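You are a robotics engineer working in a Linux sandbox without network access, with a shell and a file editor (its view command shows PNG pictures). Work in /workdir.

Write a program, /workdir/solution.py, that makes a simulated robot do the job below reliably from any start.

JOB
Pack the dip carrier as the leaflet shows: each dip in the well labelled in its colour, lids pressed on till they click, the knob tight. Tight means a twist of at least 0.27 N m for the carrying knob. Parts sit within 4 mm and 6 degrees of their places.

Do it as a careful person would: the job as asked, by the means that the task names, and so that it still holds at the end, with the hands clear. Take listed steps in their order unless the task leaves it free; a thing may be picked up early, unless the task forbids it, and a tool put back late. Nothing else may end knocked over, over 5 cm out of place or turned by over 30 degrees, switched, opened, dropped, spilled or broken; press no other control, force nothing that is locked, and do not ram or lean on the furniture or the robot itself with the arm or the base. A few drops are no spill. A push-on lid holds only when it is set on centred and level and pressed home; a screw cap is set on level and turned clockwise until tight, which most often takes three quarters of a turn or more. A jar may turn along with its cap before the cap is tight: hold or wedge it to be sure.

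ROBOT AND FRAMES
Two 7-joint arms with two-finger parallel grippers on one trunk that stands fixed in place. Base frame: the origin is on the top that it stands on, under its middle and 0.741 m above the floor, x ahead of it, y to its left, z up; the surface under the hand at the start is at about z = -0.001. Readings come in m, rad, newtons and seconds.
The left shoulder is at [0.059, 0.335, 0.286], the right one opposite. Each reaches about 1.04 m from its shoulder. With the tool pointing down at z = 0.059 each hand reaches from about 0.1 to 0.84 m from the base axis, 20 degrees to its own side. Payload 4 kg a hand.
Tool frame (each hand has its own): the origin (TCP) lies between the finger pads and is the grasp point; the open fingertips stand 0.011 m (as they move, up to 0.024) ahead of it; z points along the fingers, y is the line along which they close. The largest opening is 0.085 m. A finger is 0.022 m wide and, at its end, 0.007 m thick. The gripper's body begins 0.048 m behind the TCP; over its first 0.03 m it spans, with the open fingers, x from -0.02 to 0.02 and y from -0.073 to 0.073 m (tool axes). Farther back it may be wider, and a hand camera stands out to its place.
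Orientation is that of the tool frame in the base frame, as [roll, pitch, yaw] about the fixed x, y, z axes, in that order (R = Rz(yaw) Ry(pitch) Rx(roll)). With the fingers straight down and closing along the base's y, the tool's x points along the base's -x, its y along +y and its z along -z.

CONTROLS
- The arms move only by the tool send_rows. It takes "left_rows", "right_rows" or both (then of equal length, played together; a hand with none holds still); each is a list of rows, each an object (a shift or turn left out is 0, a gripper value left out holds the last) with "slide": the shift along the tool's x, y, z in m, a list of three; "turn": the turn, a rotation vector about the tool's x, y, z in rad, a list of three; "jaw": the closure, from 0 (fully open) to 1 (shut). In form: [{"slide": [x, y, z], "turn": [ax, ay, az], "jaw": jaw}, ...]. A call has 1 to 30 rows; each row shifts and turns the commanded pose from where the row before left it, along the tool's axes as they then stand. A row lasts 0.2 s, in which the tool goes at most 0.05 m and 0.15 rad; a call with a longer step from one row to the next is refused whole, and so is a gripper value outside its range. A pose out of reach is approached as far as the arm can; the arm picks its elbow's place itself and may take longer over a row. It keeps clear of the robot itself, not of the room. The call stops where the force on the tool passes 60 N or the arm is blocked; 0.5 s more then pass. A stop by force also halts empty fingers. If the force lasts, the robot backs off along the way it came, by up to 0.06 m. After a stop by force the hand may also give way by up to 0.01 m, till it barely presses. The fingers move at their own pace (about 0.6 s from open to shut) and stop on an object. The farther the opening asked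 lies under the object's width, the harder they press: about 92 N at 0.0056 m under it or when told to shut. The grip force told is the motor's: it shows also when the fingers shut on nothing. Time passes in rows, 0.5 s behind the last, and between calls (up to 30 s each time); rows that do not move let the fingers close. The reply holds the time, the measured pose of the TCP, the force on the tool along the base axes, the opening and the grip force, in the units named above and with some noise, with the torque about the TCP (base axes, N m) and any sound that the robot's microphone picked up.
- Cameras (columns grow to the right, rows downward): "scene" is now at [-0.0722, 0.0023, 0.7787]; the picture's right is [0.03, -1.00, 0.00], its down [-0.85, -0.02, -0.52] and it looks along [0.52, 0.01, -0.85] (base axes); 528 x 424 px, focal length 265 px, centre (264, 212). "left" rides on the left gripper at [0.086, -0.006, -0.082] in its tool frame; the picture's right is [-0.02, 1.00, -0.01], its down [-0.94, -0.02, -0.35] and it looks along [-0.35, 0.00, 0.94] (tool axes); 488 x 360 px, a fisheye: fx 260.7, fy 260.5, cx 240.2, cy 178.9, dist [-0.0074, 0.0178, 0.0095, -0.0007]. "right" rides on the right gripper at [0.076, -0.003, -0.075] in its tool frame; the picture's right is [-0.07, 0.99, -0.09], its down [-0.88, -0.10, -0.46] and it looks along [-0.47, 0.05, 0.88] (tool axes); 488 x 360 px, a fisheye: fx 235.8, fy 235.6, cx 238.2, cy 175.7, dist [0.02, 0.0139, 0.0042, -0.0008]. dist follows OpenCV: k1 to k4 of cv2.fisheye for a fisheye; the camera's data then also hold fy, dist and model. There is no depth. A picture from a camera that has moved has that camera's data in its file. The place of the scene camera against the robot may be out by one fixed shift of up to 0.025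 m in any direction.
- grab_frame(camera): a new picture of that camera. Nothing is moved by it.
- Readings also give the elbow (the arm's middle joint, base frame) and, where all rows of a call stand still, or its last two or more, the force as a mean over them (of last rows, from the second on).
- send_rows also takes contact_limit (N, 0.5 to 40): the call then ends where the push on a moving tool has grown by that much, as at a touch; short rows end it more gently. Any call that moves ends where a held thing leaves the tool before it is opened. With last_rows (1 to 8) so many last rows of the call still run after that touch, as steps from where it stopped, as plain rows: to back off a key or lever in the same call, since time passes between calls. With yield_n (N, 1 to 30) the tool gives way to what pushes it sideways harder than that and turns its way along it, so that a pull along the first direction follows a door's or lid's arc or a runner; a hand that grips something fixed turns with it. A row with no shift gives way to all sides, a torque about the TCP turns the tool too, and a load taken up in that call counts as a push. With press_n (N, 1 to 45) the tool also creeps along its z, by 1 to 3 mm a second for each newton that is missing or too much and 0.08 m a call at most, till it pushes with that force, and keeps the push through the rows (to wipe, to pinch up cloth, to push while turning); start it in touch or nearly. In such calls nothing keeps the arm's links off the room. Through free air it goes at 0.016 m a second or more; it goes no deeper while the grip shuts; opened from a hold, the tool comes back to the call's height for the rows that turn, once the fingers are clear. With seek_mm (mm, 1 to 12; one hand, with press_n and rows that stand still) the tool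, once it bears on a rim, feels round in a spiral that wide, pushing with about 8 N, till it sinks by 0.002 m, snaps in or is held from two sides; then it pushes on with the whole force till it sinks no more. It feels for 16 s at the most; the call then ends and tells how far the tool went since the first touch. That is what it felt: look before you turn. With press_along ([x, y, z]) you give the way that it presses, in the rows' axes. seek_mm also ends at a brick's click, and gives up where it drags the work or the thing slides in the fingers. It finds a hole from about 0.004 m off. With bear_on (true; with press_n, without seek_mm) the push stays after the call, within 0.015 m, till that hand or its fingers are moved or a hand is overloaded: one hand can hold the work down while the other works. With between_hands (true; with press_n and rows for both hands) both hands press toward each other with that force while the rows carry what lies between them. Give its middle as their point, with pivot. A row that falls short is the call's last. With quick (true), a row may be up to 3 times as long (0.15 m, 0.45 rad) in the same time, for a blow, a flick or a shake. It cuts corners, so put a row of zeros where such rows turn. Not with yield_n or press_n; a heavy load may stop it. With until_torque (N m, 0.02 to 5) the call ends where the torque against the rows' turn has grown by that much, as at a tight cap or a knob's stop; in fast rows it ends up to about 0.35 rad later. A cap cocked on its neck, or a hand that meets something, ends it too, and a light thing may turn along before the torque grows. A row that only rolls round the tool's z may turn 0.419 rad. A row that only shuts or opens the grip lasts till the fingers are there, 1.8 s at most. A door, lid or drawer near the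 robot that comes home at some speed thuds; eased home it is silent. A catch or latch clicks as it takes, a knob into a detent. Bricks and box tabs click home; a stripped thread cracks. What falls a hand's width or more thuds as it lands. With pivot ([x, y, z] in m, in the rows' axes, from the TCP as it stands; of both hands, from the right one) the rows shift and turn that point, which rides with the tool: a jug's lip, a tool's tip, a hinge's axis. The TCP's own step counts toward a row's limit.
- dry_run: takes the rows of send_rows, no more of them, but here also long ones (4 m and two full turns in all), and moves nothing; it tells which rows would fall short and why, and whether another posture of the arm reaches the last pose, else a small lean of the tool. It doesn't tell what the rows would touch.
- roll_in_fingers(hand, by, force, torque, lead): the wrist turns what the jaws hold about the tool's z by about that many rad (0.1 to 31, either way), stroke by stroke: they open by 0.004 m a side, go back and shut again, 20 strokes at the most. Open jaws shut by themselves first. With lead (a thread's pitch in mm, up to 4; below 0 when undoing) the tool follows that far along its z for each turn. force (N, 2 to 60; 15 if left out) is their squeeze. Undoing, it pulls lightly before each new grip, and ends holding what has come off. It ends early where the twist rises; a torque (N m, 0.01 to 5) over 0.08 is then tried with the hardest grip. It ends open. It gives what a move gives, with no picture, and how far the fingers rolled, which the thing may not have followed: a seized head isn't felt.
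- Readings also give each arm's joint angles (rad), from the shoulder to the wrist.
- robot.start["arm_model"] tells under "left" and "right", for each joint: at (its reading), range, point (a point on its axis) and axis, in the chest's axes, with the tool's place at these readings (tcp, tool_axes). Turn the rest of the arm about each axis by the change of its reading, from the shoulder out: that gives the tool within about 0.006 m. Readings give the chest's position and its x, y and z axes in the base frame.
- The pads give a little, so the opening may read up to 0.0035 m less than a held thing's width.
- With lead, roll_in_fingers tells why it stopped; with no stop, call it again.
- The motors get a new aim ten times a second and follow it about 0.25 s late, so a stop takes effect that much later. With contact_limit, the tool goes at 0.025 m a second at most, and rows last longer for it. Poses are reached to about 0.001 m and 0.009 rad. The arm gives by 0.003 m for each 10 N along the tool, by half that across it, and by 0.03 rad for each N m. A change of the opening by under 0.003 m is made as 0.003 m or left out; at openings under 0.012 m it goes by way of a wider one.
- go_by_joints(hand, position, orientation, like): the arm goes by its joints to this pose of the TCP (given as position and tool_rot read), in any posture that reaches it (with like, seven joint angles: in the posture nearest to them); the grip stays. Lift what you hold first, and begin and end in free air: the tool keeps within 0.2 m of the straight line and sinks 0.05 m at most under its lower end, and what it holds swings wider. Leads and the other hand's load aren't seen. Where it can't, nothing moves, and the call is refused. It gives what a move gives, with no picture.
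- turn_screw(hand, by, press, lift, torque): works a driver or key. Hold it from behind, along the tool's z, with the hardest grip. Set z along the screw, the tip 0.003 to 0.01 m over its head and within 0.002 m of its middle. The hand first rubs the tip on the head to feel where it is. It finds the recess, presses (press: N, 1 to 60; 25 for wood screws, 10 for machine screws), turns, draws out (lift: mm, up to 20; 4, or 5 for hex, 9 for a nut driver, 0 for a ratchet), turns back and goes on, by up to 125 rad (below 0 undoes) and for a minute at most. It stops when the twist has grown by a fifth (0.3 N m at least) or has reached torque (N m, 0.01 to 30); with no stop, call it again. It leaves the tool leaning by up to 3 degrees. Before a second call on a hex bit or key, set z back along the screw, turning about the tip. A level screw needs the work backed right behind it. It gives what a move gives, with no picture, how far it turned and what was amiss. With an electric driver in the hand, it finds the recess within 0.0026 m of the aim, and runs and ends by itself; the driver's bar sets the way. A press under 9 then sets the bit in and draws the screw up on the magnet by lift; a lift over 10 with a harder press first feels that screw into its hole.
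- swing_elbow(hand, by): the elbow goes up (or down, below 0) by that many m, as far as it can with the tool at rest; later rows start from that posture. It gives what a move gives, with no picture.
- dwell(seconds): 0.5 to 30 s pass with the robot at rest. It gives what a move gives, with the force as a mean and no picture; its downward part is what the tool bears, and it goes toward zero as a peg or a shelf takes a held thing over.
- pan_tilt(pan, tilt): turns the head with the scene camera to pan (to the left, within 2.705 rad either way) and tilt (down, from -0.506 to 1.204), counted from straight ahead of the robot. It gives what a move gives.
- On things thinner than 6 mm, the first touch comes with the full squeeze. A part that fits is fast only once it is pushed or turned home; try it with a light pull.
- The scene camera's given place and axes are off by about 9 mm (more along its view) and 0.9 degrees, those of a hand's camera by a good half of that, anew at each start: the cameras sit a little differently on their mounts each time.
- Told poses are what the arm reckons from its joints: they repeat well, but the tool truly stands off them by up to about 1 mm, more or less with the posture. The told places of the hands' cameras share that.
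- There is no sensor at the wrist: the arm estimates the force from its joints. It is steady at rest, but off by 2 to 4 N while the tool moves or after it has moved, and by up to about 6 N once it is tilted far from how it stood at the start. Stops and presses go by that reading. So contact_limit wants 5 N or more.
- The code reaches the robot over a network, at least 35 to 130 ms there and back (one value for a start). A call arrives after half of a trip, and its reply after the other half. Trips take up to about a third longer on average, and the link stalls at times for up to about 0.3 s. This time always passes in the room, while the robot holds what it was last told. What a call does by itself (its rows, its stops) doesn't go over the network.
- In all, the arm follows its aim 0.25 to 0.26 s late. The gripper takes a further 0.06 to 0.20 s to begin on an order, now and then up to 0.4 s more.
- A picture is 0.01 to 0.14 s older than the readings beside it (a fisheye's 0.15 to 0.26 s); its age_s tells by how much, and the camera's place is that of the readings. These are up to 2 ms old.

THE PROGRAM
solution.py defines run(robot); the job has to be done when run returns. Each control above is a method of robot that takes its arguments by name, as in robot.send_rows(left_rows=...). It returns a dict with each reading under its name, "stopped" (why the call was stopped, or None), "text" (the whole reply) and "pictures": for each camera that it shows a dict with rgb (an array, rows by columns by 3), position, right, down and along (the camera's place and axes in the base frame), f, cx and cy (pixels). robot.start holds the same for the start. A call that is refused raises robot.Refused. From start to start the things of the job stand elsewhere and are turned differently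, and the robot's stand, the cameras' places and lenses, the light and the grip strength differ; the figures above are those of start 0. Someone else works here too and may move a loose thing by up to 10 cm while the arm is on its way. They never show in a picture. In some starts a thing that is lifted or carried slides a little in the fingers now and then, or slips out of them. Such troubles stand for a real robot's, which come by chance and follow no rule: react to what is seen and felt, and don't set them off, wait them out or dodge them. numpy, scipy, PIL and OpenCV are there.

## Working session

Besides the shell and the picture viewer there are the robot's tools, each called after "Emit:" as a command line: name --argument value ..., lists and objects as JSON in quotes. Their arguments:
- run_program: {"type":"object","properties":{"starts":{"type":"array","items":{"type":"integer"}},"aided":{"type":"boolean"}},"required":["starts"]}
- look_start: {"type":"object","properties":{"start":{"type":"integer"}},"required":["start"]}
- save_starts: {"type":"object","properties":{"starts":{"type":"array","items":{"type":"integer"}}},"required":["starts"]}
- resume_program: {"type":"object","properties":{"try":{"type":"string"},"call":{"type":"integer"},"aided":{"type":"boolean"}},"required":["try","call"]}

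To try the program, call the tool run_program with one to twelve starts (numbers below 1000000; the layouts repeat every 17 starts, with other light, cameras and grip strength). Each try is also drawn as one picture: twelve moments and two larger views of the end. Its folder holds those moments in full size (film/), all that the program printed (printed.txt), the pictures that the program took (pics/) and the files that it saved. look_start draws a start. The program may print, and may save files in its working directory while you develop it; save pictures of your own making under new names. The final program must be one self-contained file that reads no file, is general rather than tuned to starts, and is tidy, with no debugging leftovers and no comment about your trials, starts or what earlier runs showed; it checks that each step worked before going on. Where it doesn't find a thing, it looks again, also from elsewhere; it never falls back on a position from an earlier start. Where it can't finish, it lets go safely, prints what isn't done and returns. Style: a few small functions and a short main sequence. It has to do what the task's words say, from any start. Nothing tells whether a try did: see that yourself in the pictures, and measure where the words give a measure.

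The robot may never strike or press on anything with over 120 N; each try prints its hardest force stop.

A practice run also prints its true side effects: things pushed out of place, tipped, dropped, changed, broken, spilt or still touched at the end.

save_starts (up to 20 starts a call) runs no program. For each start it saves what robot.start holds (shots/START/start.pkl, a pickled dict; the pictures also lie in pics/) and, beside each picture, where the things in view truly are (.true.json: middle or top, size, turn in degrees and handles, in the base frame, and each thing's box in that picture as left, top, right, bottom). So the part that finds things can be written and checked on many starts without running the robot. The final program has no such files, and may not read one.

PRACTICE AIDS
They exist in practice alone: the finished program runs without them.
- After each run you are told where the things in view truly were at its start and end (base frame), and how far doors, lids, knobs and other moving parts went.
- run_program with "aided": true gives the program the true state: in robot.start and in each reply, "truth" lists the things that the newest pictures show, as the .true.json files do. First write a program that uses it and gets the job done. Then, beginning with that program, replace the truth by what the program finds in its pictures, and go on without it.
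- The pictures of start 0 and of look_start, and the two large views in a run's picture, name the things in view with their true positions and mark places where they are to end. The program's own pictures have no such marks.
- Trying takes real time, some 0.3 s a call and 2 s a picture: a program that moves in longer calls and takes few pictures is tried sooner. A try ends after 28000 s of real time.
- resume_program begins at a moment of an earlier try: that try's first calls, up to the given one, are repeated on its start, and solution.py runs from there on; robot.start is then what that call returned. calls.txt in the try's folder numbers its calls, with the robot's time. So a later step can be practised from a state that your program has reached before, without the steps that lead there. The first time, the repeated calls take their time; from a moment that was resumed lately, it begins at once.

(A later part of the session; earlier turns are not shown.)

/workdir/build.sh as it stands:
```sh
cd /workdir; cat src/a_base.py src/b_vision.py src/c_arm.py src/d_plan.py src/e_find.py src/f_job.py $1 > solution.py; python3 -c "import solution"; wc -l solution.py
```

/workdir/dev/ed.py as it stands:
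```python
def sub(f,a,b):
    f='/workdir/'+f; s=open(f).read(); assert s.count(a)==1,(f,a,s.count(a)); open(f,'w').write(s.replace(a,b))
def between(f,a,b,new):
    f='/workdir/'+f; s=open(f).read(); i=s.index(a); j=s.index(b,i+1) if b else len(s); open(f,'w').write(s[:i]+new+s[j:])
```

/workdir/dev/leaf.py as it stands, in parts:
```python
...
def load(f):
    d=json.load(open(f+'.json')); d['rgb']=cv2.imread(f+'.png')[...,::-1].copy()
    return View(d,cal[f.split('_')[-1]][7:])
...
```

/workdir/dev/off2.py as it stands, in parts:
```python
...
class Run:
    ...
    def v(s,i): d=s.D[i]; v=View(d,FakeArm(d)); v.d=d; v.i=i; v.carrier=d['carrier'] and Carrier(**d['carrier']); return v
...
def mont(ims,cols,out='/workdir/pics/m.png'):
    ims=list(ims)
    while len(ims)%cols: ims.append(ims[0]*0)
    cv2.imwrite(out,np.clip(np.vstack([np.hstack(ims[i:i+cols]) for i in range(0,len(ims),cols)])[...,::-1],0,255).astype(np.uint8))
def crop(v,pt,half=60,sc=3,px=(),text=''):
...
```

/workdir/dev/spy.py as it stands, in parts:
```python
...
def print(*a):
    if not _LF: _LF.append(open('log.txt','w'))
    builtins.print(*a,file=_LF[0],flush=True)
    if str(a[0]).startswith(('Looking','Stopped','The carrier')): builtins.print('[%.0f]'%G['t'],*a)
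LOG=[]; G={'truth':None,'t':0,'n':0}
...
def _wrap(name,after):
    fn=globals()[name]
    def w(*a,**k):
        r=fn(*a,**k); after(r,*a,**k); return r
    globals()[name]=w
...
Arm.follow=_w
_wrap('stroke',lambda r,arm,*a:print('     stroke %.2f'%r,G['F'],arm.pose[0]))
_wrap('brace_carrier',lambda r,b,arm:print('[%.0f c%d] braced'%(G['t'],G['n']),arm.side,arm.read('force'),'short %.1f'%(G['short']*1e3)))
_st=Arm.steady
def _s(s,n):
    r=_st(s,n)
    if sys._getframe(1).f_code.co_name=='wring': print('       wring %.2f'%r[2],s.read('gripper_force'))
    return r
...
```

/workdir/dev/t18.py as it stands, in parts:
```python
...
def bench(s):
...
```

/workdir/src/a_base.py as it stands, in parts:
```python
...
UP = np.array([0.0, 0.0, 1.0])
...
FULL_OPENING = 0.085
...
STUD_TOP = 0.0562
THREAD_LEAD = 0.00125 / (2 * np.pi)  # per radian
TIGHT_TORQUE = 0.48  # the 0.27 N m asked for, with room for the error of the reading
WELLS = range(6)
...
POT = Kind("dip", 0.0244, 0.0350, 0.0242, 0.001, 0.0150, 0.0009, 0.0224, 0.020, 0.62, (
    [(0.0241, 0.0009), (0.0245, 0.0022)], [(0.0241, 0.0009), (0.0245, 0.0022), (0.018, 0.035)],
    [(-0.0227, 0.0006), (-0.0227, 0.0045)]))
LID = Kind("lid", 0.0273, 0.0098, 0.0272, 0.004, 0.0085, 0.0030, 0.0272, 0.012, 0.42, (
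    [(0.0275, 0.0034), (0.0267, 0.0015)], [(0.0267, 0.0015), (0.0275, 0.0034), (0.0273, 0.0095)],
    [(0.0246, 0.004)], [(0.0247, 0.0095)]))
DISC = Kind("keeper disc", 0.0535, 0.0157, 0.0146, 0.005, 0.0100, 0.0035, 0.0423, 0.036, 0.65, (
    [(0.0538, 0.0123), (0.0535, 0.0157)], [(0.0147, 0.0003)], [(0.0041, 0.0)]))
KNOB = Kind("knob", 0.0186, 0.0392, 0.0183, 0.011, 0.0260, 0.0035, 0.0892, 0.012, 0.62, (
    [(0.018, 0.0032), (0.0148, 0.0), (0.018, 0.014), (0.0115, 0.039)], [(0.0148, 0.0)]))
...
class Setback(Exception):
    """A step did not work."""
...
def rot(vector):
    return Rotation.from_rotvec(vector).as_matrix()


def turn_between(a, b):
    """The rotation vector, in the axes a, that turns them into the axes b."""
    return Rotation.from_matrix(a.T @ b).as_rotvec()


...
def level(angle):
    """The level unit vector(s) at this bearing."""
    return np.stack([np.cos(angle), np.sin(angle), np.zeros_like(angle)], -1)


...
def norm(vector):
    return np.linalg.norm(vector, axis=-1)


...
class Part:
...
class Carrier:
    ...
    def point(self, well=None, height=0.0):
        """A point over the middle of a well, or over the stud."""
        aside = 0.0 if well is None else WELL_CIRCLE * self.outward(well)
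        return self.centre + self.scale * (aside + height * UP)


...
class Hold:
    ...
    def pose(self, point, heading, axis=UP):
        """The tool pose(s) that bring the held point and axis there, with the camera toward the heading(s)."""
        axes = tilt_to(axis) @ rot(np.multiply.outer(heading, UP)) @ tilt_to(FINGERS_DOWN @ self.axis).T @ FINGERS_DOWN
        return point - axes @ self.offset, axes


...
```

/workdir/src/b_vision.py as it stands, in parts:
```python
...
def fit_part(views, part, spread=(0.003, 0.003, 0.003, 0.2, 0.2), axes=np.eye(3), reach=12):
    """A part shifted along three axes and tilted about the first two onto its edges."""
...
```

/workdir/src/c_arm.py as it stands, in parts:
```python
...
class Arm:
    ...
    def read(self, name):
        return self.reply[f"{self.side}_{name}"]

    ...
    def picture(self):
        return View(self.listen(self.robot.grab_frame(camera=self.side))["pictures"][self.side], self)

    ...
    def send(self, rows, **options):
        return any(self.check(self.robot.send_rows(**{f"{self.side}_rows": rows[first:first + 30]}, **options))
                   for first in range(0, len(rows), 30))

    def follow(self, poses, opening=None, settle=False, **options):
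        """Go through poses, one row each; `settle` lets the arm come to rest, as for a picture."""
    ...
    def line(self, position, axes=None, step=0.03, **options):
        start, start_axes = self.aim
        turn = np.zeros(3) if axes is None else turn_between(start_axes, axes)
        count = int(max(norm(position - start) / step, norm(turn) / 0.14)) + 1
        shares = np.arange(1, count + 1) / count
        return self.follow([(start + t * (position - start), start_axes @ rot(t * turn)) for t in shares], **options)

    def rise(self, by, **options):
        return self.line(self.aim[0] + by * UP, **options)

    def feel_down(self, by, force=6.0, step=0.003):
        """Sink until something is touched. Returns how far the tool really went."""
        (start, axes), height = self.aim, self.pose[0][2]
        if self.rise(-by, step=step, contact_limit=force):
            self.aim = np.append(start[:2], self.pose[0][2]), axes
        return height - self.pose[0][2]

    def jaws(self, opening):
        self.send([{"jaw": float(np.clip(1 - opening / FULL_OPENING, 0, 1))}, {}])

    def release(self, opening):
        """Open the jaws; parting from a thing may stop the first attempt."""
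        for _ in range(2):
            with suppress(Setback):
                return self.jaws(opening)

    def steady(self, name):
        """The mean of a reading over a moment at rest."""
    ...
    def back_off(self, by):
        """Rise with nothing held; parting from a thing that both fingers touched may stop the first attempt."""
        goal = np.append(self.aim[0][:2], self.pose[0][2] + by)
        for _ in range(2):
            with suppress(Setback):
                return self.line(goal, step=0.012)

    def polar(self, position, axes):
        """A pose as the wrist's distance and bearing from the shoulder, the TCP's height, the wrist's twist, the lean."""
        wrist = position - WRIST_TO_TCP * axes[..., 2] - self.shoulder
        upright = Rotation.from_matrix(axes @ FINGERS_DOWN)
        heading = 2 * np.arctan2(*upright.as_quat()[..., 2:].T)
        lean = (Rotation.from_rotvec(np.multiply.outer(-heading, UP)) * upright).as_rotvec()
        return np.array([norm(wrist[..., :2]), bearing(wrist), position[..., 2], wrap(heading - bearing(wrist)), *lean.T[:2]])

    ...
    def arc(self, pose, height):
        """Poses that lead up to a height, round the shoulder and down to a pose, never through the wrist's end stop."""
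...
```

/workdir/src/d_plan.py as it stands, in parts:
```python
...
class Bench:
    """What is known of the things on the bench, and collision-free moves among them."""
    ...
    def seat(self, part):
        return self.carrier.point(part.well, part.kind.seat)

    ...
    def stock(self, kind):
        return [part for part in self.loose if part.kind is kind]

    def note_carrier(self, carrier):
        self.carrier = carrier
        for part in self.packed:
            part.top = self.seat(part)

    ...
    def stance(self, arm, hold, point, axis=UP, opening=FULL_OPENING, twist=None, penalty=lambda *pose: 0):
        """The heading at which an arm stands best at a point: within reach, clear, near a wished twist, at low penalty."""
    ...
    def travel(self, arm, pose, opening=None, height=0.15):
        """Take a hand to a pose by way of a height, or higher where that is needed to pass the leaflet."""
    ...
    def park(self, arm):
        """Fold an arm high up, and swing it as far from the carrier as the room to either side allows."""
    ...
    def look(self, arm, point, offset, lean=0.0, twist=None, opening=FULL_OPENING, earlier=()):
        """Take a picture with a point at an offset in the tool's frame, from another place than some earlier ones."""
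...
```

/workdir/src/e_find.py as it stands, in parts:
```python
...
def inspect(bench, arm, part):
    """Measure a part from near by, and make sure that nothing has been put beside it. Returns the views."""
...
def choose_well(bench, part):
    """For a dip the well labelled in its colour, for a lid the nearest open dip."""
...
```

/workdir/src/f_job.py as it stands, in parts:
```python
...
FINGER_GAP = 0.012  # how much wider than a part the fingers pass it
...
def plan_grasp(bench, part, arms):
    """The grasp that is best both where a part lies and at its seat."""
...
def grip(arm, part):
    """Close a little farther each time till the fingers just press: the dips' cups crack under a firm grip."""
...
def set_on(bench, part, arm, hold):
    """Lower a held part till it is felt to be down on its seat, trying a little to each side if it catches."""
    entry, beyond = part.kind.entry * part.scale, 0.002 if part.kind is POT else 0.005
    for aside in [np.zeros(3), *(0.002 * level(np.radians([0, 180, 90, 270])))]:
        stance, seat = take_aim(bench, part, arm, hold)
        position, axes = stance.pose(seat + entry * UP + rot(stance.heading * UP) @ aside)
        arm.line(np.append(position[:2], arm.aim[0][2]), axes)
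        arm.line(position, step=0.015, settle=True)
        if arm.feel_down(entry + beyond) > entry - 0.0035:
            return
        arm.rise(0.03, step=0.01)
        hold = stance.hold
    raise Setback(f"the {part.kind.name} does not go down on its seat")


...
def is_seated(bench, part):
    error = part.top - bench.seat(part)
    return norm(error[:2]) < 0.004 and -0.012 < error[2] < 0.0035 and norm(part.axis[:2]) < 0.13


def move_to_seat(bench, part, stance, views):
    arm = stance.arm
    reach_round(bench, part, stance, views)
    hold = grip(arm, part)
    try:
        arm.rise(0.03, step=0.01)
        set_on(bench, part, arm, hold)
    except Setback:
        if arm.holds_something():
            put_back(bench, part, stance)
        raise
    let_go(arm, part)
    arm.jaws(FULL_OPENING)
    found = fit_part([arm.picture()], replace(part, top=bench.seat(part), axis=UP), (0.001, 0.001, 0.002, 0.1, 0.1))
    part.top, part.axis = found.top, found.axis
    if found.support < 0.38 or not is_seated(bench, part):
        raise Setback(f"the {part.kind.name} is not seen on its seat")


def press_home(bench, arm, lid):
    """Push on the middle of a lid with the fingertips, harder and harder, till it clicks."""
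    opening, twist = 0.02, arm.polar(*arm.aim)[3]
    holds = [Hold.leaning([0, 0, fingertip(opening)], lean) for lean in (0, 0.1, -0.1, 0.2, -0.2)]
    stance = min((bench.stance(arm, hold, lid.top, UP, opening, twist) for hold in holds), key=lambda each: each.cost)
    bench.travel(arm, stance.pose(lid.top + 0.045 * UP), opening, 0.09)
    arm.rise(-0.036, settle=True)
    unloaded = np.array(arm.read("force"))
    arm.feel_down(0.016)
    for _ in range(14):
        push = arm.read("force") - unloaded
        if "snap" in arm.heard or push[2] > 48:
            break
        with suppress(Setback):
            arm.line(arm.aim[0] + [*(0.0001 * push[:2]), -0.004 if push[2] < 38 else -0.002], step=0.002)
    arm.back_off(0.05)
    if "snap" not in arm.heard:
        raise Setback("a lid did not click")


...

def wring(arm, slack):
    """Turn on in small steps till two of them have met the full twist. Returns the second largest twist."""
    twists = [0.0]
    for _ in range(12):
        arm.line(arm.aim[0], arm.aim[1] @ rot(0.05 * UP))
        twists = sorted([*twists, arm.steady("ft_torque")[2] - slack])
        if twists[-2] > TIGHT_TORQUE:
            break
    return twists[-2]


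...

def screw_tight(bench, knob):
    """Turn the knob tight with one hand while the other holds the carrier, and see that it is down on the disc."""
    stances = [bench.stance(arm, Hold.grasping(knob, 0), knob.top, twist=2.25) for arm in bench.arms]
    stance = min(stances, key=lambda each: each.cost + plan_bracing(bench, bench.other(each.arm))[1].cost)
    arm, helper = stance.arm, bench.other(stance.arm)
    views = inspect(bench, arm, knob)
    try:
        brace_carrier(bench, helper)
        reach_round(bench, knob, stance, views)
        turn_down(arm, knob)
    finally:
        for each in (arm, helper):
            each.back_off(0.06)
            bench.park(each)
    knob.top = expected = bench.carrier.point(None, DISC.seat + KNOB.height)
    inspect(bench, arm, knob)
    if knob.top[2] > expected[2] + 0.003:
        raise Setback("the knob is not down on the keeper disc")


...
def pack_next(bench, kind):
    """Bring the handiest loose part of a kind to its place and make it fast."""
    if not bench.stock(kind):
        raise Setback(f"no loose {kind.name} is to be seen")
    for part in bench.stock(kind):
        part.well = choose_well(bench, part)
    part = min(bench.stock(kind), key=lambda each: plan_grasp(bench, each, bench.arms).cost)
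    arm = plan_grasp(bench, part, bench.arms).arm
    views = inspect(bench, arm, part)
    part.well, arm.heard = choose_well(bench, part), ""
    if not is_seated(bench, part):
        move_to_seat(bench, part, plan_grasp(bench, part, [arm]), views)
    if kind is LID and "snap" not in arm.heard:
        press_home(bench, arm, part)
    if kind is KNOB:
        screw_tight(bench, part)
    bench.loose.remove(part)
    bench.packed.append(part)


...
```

```bash
cd /workdir && python3 -c "
import pickle,numpy as np
s=pickle.load(open('shots/0/start.pkl','rb')); print(np.round(s['arm_model']['left']['range'],2).tolist())" ; cat > /tmp/e4.py <<'E'
exec(open('/workdir/dev/ed.py').read())
A,B,C,D,E_,F=['src/'+n+'.py' for n in('a_base','b_vision','c_arm','d_plan','e_find','f_job')]
sub(A,"TIGHT_TORQUE = 0.48","TIGHT_TORQUE = 0.42")
sub(C,'''    def feel_down(''','''    def roll(self, by, **options):
        """Turn the hand about its own axis."""
        (position, axes), angles = self.aim, np.linspace(0, by, int(abs(by) / 0.14) + 2)
        stopped = self.follow([(position, axes @ rot(angle * UP)) for angle in angles[1:]], **options)
        if stopped:
            self.aim = self.pose
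        return stopped

    def feel_down(''')
between(F,"def wring(","def screw_tight(",'''def wring(arm, knob, squeeze):
    """Take a new grip and turn in small steps till the knob resists well. Returns the twist that ends with the grip."""
    arm.release(knob.width + FINGER_GAP)
    slack = arm.steady("ft_torque")[2]
    arm.jaws(knob.width - squeeze)
    for _ in range(10):
        arm.roll(0.05)
        loaded = arm.steady("ft_torque")[2]
        if loaded - slack > TIGHT_TORQUE + 0.12:
            break
    arm.release(knob.width + FINGER_GAP)
    return loaded - arm.steady("ft_torque")[2]


def turn_down(arm, knob):
    """Turn the knob stroke by stroke till it stands the full twist twice, gripping harder if the pads slide before."""
    (position, axes), squeeze = arm.aim, KNOB.squeeze
    for _ in range(22):
        with suppress(Slip):
            arm.jaws(knob.width - KNOB.squeeze)
            if arm.roll(3.7, until_torque=0.3):
                twist = wring(arm, knob, squeeze)
                if twist > TIGHT_TORQUE and wring(arm, knob, squeeze) > TIGHT_TORQUE:
                    return
                squeeze += 0.0005 * (twist > 0.25)
        arm.release(knob.width + FINGER_GAP)
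        turned = (turn_between(axes, arm.aim[1])[2] + 0.5) % (2 * np.pi) - 0.5
        position = position - THREAD_LEAD * turned * UP
        arm.roll(-turned)
        arm.line(position, axes)
    raise Setback("the knob does not get tight")


''')
sub(F,"        if arm.feel_down(entry + beyond) > entry - 0.0035:\n            return\n",
      "        if arm.feel_down(entry + beyond) > entry - 0.0035 or \"snap\" in arm.heard:\n            part.top, part.axis, part.ledge = seat, UP, ()\n            return\n")
between(F,"    arm.jaws(FULL_OPENING)\n    found = fit_part","def press_home(",'''

def confirm_seated(bench, arm, part):
    arm.jaws(FULL_OPENING)
    found = fit_part([arm.picture()], part, (0.001, 0.001, 0.002, 0.1, 0.1))
    if found.support < 0.3 or not is_seated(bench, found):
        raise Setback(f"the {part.kind.name} is not seen on its seat")


''')
sub(F,'''    opening, twist = 0.02, arm.polar(*arm.aim)[3]
''','''    if "snap" in arm.heard:
        return
    opening, twist = 0.02, arm.polar(*arm.aim)[3]
''')
sub(F,"    arm.feel_down(0.016)\n","    if arm.feel_down(0.016) > 0.015 and \"snap\" not in arm.heard:\n        raise Setback(\"no lid is felt on the dip\")\n")
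sub(F,"def screw_tight(bench, knob):","def screw_tight(bench, _, knob):")
between(F,"    part = min(bench.stock(kind), key","    bench.loose.remove(part)",'''    part = min(bench.stock(kind), key=lambda each: (not is_seated(bench, each), plan_grasp(bench, each, bench.arms).cost))
    arm = plan_grasp(bench, part, bench.arms).arm
    views = inspect(bench, arm, part)
    part.well, arm.heard = choose_well(bench, part), ""
    if not is_seated(bench, part):
        move_to_seat(bench, part, plan_grasp(bench, part, [arm]), views)
    {LID: press_home, KNOB: screw_tight}.get(kind, confirm_seated)(bench, arm, part)
''')
S='dev/spy.py'
between(S,"_wrap('stroke'","_wrap('brace","_wrap('wring',lambda r,arm,*a:print('     wring %.2f'%r,G['F'],arm.pose[0],G.pop('w')))\n")
sub(S,"print('       wring %.2f'%r[2],s.read('gripper_force'))","G.setdefault('w',[]).append(round(float(r[2]),2))")
E
python3 /tmp/e4.py; sed -n '/^def move_to_seat/,/^def press_home/p' src/f_job.py
cat > dev/x_drop.py <<'E'

import pickle
np.set_printoptions(precision=3, suppress=True, linewidth=200)
def run(robot):
    B=Bench(robot); rng=np.random.default_rng(int(robot.start['time_s']*10)); LOG=[]
    def truth():
        T=[]
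        for c in('scene','left','right'):
            for t in robot.grab_frame(camera=c)['truth']:
                if all(t['name']!=u['name'] or norm(np.subtract(t['centre'],u['centre']))>.004 for u in T): T.append(t)
        return T
    B.carrier=Carrier(np.array(SET['c']),SET['yaw'],SET['scale']); s=B.carrier.scale; B.middle=B.carrier.point(None,-.019); B.back=level(np.radians(SET['back']))
    for a,m in zip(B.arms,SET['mounts']): a.mount=np.array(m); a.back_off(0.03); B.park(a)
    B.packed=[Part(POT,s,None,well=w) for w in WELLS]; B.note_carrier(B.carrier)
    KN={'dip lid':LID,'keeper disc':DISC,'carrying knob':KNOB}
    def parts(T): return [(Part(KN[t['name']],s,np.array(t['centre'])+KN[t['name']].height*s/2*UP),t) for t in T if t['name'] in KN]
    T=truth(); homes=[p.top for p,t in parts(T) if p.kind is LID]
    try:
      for n in range(SET['n']):
        P=parts(T); B.loose=[p for p,t in P]
        for p in B.loose: p.well=int(rng.integers(6)) if p.kind is LID else None
        Q=[p for p,t in P if (t['tilt']<4 or t['tilt']>176 and p.kind is LID) and plan_grasp(B,p,B.arms).cost<20]
        if not Q: break
        p=Q[rng.integers(len(Q))]; st=plan_grasp(B,p,B.arms); arm=st.arm
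        try:
            B.travel(arm,st.pose(p.top+0.035*UP),p.width+FINGER_GAP,0.12); arm.feel_down(0.035,7,0.005); hold=grip(arm,p); arm.rise(0.03,step=0.01)
            if norm((p.top-B.middle)[:2])<0.2 and p.kind is LID and arm.side=='right':
                h=homes[rng.integers(6)]; B.travel(arm,B.stance(arm,hold,h+0.04*UP).pose(h+0.04*UP))
            s2=B.stance(arm,hold,B.seat(p),UP,p.width+FINGER_GAP); s2.cost=0
            position,axes=s2.pose(B.carrier.point(p.well,STUD_TOP+p.kind.height+0.012))
            path=arm.arc((position-0.045*level(s2.heading),axes),position[2]); path+=[path[-1]]*3; k=int(rng.integers(len(path)-1))
            rows=[{"slide": (a[1].T @ (b[0] - a[0])).tolist(), "turn": turn_between(a[1], b[1]).tolist()} for a, b in zip([arm.aim] + path, path)]
            rows[k]['jaw']=0.0; m=min(k+4,len(rows)); arm.aim=path[m-1]; arm.send(rows[:m]); at=path[min(k+1,len(path)-1)][0]
        except Setback as e: print('setback',e); arm.release(0.085); arm.back_off(0.05); B.park(arm); T=truth(); continue
        arm.rise(0.08); robot.dwell(seconds=2); T2=truth()
        new=[t for q,t in parts(T2) if all(norm(np.subtract(t['centre'],u['centre']))>.004 for u in T)]; T=T2
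        print(n,p.kind.name,'row %d/%d'%(k,len(path)),'dc %.2f'%norm((at-B.middle)[:2]),'->',[(t['name'][:7],'tilt %d'%t['tilt'],'dc %.3f'%norm((t['centre']-B.middle)[:2]),'h %.3f'%(t['centre'][2]-B.table),'off %.2f'%norm((t['centre']-at)[:2])) for t in new])
        if not new or any(20<t['tilt'] or norm((t['centre']-B.middle)[:2])<0.13 for t in new):
            V=[]; mid=np.append(at[:2],B.table)
            for twist, aside in ((0.8, 0.09), (0.8, -0.09), (-0.8, -0.09), (-0.8, 0.09)):
                V.append(B.look(arm, mid, (-0.02, aside, 0.22), 0.0, twist, earlier=V))
                LOG.append(dict(V[-1].picture,tag='survey',hand=arm.side,p=arm.pose[0],R=arm.pose[1],width=arm.read('grip_width'),mount=arm.mount,carrier=vars(B.carrier),mid=mid,new=new))
            T=truth()
            for d in LOG[-4:]: d['truth']=T
    finally: pickle.dump(LOG,open('views.pkl','wb'))
E
cat > dev/setup_for.py <<'E'
import sys,pickle,numpy as np
D=pickle.load(open(f'/workdir/runs/{sys.argv[1]}/views.pkl','rb')); d=D[int(sys.argv[2])]; c=d['carrier']
m={e['hand']:e['mount'].tolist() for e in D[:int(sys.argv[2])]}
print('SET=',dict(c=c['centre'].tolist(),yaw=float(c['yaw']),scale=float(c['scale']),back=float(sys.argv[3]),mounts=[m['left'],m['right']],n=int(sys.argv[4])))
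print(d['call'],d['tag'],file=sys.stderr)
E
python3 dev/setup_for.py 026_start43 53 42 30 > /tmp/set.py; sh build.sh "dev/x_drop.py /tmp/set.py"
```

```text
[[-3.05, 3.05], [-2.2, 2.2], [-3.05, 3.05], [0.03, 2.53], [-3.05, 3.05], [-2.04, 2.04], [-3.05, 3.05]]
def move_to_seat(bench, part, stance, views):
    arm = stance.arm
    reach_round(bench, part, stance, views)
    hold = grip(arm, part)
    try:
        arm.rise(0.03, step=0.01)
        set_on(bench, part, arm, hold)
    except Setback:
        if arm.holds_something():
            put_back(bench, part, stance)
        raise
    let_go(arm, part)


def confirm_seated(bench, arm, part):
    arm.jaws(FULL_OPENING)
    found = fit_part([arm.picture()], part, (0.001, 0.001, 0.002, 0.1, 0.1))
    if found.support < 0.3 or not is_seated(bench, found):
        raise Setback(f"the {part.kind.name} is not seen on its seat")


def press_home(bench, arm, lid):
1255 solution.py251 move_to_seat
```

Emit:
resume_program --try "026_start43" --call 250 --aided true

```text
start 43: the program ran to its end; ended at 770 s after 274 calls; force stops 0; side effects: none; picture: runs/027_start43/film.png
truly, at the start (base frame, m): dip carrier middle [0.398, -0.091, 0.039], turned -54.0 degrees; barbecue dip middle [0.124, 0.182, 0.022], turned -40.0 degrees; garlic dip middle [0.197, -0.028, 0.027], turned -159.0 degrees; chili dip middle [0.298, 0.033, 0.027], turned -162.0 degrees; mustard dip middle [0.237, 0.202, 0.027], turned -1.0 degrees; herb dip middle [0.15, -0.001, 0.027], turned -33.0 degrees; curry dip middle [0.09, 0.091, 0.027], turned -96.0 degrees; keeper disc middle [0.322, 0.127, 0.017], turned 81.0 degrees; dip lid middle [0.516, -0.298, 0.013], turned -118.0 degrees; dip lid middle [0.583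, -0.378, 0.013], turned 167.0 degrees; dip lid middle [0.681, -0.397, 0.013], turned -100.0 degrees; dip lid middle [0.594, -0.194, 0.013], turned 124.0 degrees; dip lid middle [0.777, -0.22, 0.013], turned 1.0 degrees; dip lid middle [0.706, -0.292, 0.013], turned 20.0 degrees; carrying knob middle [0.737, -0.351, 0.029], turned 58.0 degrees; dip leaflet middle [0.599, 0.11, 0.131], turned -41.0 degrees
truly, at the end (base frame, m): dip carrier middle [0.398, -0.091, 0.039], turned -54.0 degrees; barbecue dip middle [0.339, -0.135, 0.024], turned -115.0 degrees; garlic dip middle [0.406, -0.165, 0.024], turned 112.0 degrees; chili dip middle [0.467, -0.121, 0.024], turned -177.0 degrees; mustard dip middle [0.459, -0.047, 0.024], turned 14.0 degrees; herb dip middle [0.391, -0.016, 0.024], turned -41.0 degrees; curry dip middle [0.329, -0.061, 0.024], turned -150.0 degrees; keeper disc middle [0.35, -0.028, 0.054], turned 98.0 degrees; dip lid middle [0.297, -0.095, 0.036], turned -76.0 degrees; dip lid middle [0.474, -0.125, 0.045], turned -159.0 degrees; dip lid middle [0.369, -0.193, 0.036], turned -40.0 degrees; dip lid middle [0.553, -0.182, 0.011], turned 143.0 degrees; dip lid middle [0.431, -0.149, 0.045], turned 152.0 degrees; dip lid middle [0.51, -0.163, 0.019], turned 21.0 degrees; carrying knob middle [0.369, -0.084, 0.039], turned -30.0 degrees; dip pot board middle [0.23, 0.105, 0.003], turned -42.0 degrees
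0 lid row 11/14 dc 0.10 -> [('dip lid', 'tilt 25', 'dc 0.100', 'h 0.037', 'off 0.00')]
1 knob row 17/19 dc 0.05 -> [('carryin', 'tilt 90', 'dc 0.030', 'h 0.040', 'off 0.04')]
2 lid row 14/22 dc 0.06 -> [('dip lid', 'tilt 128', 'dc 0.067', 'h 0.046', 'off 0.01')]
3 keeper disc row 6/11 dc 0.05 -> [('keeper ', 'tilt 16', 'dc 0.079', 'h 0.055', 'off 0.05')]
4 lid row 1/14 dc 0.33 -> [('dip lid', 'tilt 0', 'dc 0.320', 'h 0.014', 'off 0.01')]
5 lid row 9/15 dc 0.05 -> [('dip lid', 'tilt 14', 'dc 0.085', 'h 0.046', 'off 0.04')]
6 lid row 6/18 dc 0.22 -> [('dip lid', 'tilt 12', 'dc 0.250', 'h 0.020', 'off 0.03')]
7 lid row 0/13 dc 0.32 -> []
8 lid row 6/13 dc 0.11 -> [('dip lid', 'tilt 34', 'dc 0.133', 'h 0.020', 'off 0.03')]
9 lid row 6/20 dc 0.15 -> [('dip lid', 'tilt 0', 'dc 0.238', 'h 0.014', 'off 0.09'), ('dip lid', 'tilt 15', 'dc 0.180', 'h 0.012', 'off 0.03')]
10 lid row 9/12 dc 0.11 -> [('dip lid', 'tilt 25', 'dc 0.106', 'h 0.037', 'off 0.00')]
```

```bash
cd /workdir && cat > dev/t17.py <<'E'
exec(open('/workdir/dev/off2.py').read())
R=Run('027_start43'); n=len(R.D); print(n)
V=[R.v(i) for i in range(n-4,n)]
mont([crop(v,v.carrier.centre+(0.02,-0.03,0.02),125,2) for v in V[:4]],2)
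E
python3 dev/t17.py
```

```text
32
```

View /workdir/pics/m.png

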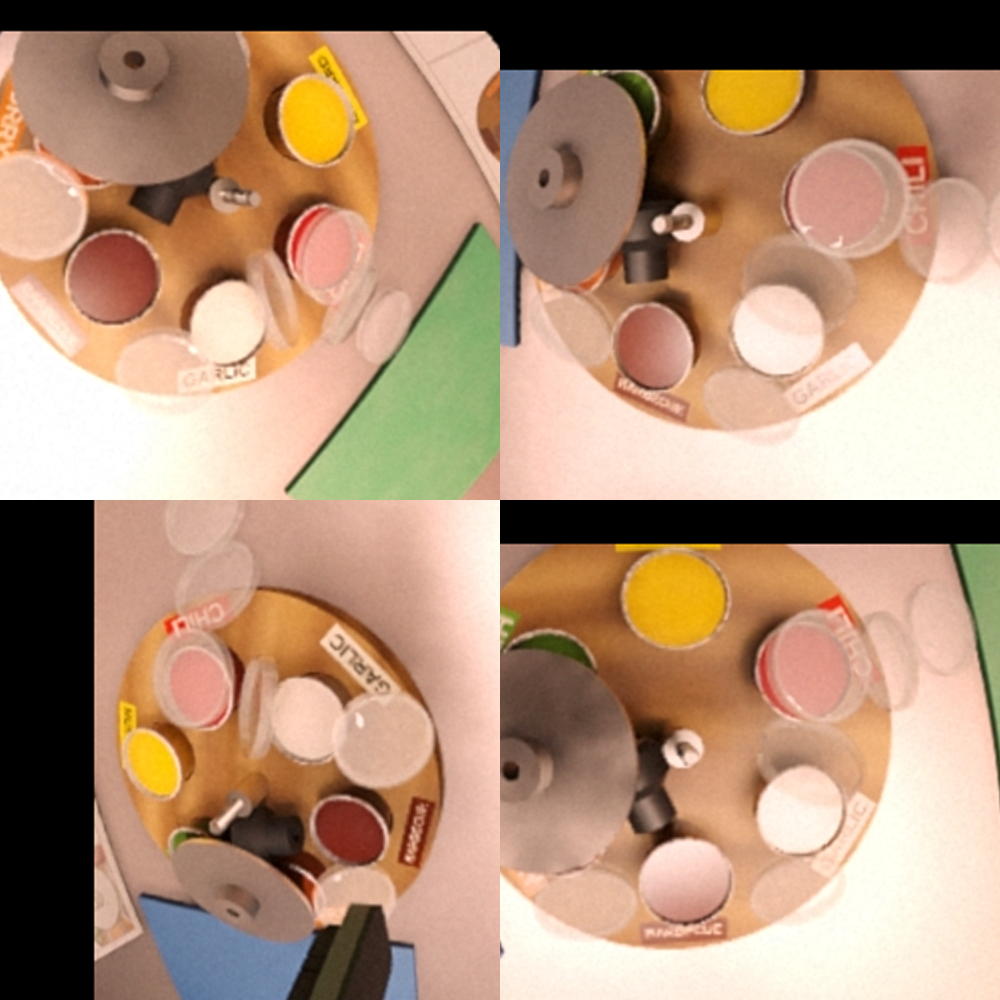

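```bash
cd /workdir && wc -l src/* && grep -h "left the tool" runs/*/printed.txt runs/*/log.txt | grep -v "back_off\|^Looking\|^\[" | cut -c1-40,125-260 | sort | uniq | head -n 40; for f in runs/*/printed.txt runs/*/log.txt; do n=$(grep -c "  grip " $f); [ $n -gt 3 ] && echo $f grips $n slips $(grep "left the tool" $f | grep -vc "back_off\|^Looking"); done; sed -n '/^FINGER_GAP/,/^def press_home/p' src/f_job.py | head -n 5
```

```text
  208 src/a_base.py
  285 src/b_vision.py
  157 src/c_arm.py
  134 src/d_plan.py
  132 src/e_find.py
  293 src/f_job.py
 1209 total
   [109] ['heard: crack', 'stopped in rod one']
   [1116 s call 775] ['stopped in row 8 e'] ['<genexpr>', 'send', 'follow', '_w', 'sweep', 'travel']
   [149] ['heard: crack', 'stopped in rod one']
   [192] ['heard: crack', 'stopped in rod one']
   [389] ['stopped in row 7 (right hand)
   [396] ['stopped in row 5 (right hand)
   [446] ['stopped in row 5 (right hand)
   [477] ['stopped in row 4 (right hand)
   [509] ['stopped in row 5 (right hand)
   [565] ['stopped in row 6 (left hand):
   [709 s call 476] ['stopped in row 1 (e'] ['<genexpr>', 'send', 'follow', '_w', 'sweep', 'travel']
   [712 s call 484] ['stopped in row 1 (e'] ['<genexpr>', 'send', 'steady', '_s', 'holds_something', 'move_to_seat']
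   [793 s call 541] ['stopped in row 2 (e'] ['<genexpr>', 'send', 'follow', '_w', 'line', 'set_on']
<run_path>.Setback: stopped in row 1 (le
SETBACK curry dip hover dip stopped in red one [-0.304, 0.531, 0.087, 2.318, -0.159, 0.298, 0.134]
SETBACK garlic dip hover dip stopped in red one [-0.065, 0.56, 0.023, 2.157, -0.037, 0.424, 0.508]
SETBACK herb dip hover dip stopped in rod one [0.33, 0.531, -0.042, 2.243, 0.049, 0.374, -0.016]
SETBACK keeper disc lifted keeper disc s the measured one [0.026, 0.675, -0.895, 2.187, 0.874, 0.691, 0.682]
SETBACK lid lifted lid stopped in row 5 ne [-0.677, 0.55, -0.679, 2.368, 0.688, 0.534, -0.703]
SETBACK lid over lid stopped in row 7 (r [0.258, 0.867, 0.421, 1.07, -0.312, 1.36, 0.201]
SETBACK lid placed lid stopped in row 4 ne [0.826, 0.716, -0.803, 1.911, 0.702, 0.82, -0.96]
SETBACK lid placed lid stopped in row 5 ne [0.826, 0.625, -0.805, 2.028, 0.654, 0.764, -0.984]
runs/017_start21/printed.txt grips 4 slips 0
runs/019_start19/printed.txt grips 14 slips 0
runs/019_start21/printed.txt grips 14 slips 0
runs/019_start29/printed.txt grips 14 slips 0
runs/019_start30/printed.txt grips 12 slips 0
runs/026_start22/log.txt grips 18 slips 3
runs/026_start30/log.txt grips 14 slips 0
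runs/026_start32/log.txt grips 15 slips 1
runs/026_start43/log.txt grips 14 slips 0
FINGER_GAP = 0.012  # how much wider than a part the fingers pass it
GRIP_LEANS = np.linspace(-0.7, 0.7, 15)


def plan_grasp(bench, part, arms):
```

```bash
cd /workdir && sh build.sh dev/spy.py
```

```text
1301 solution.py
```

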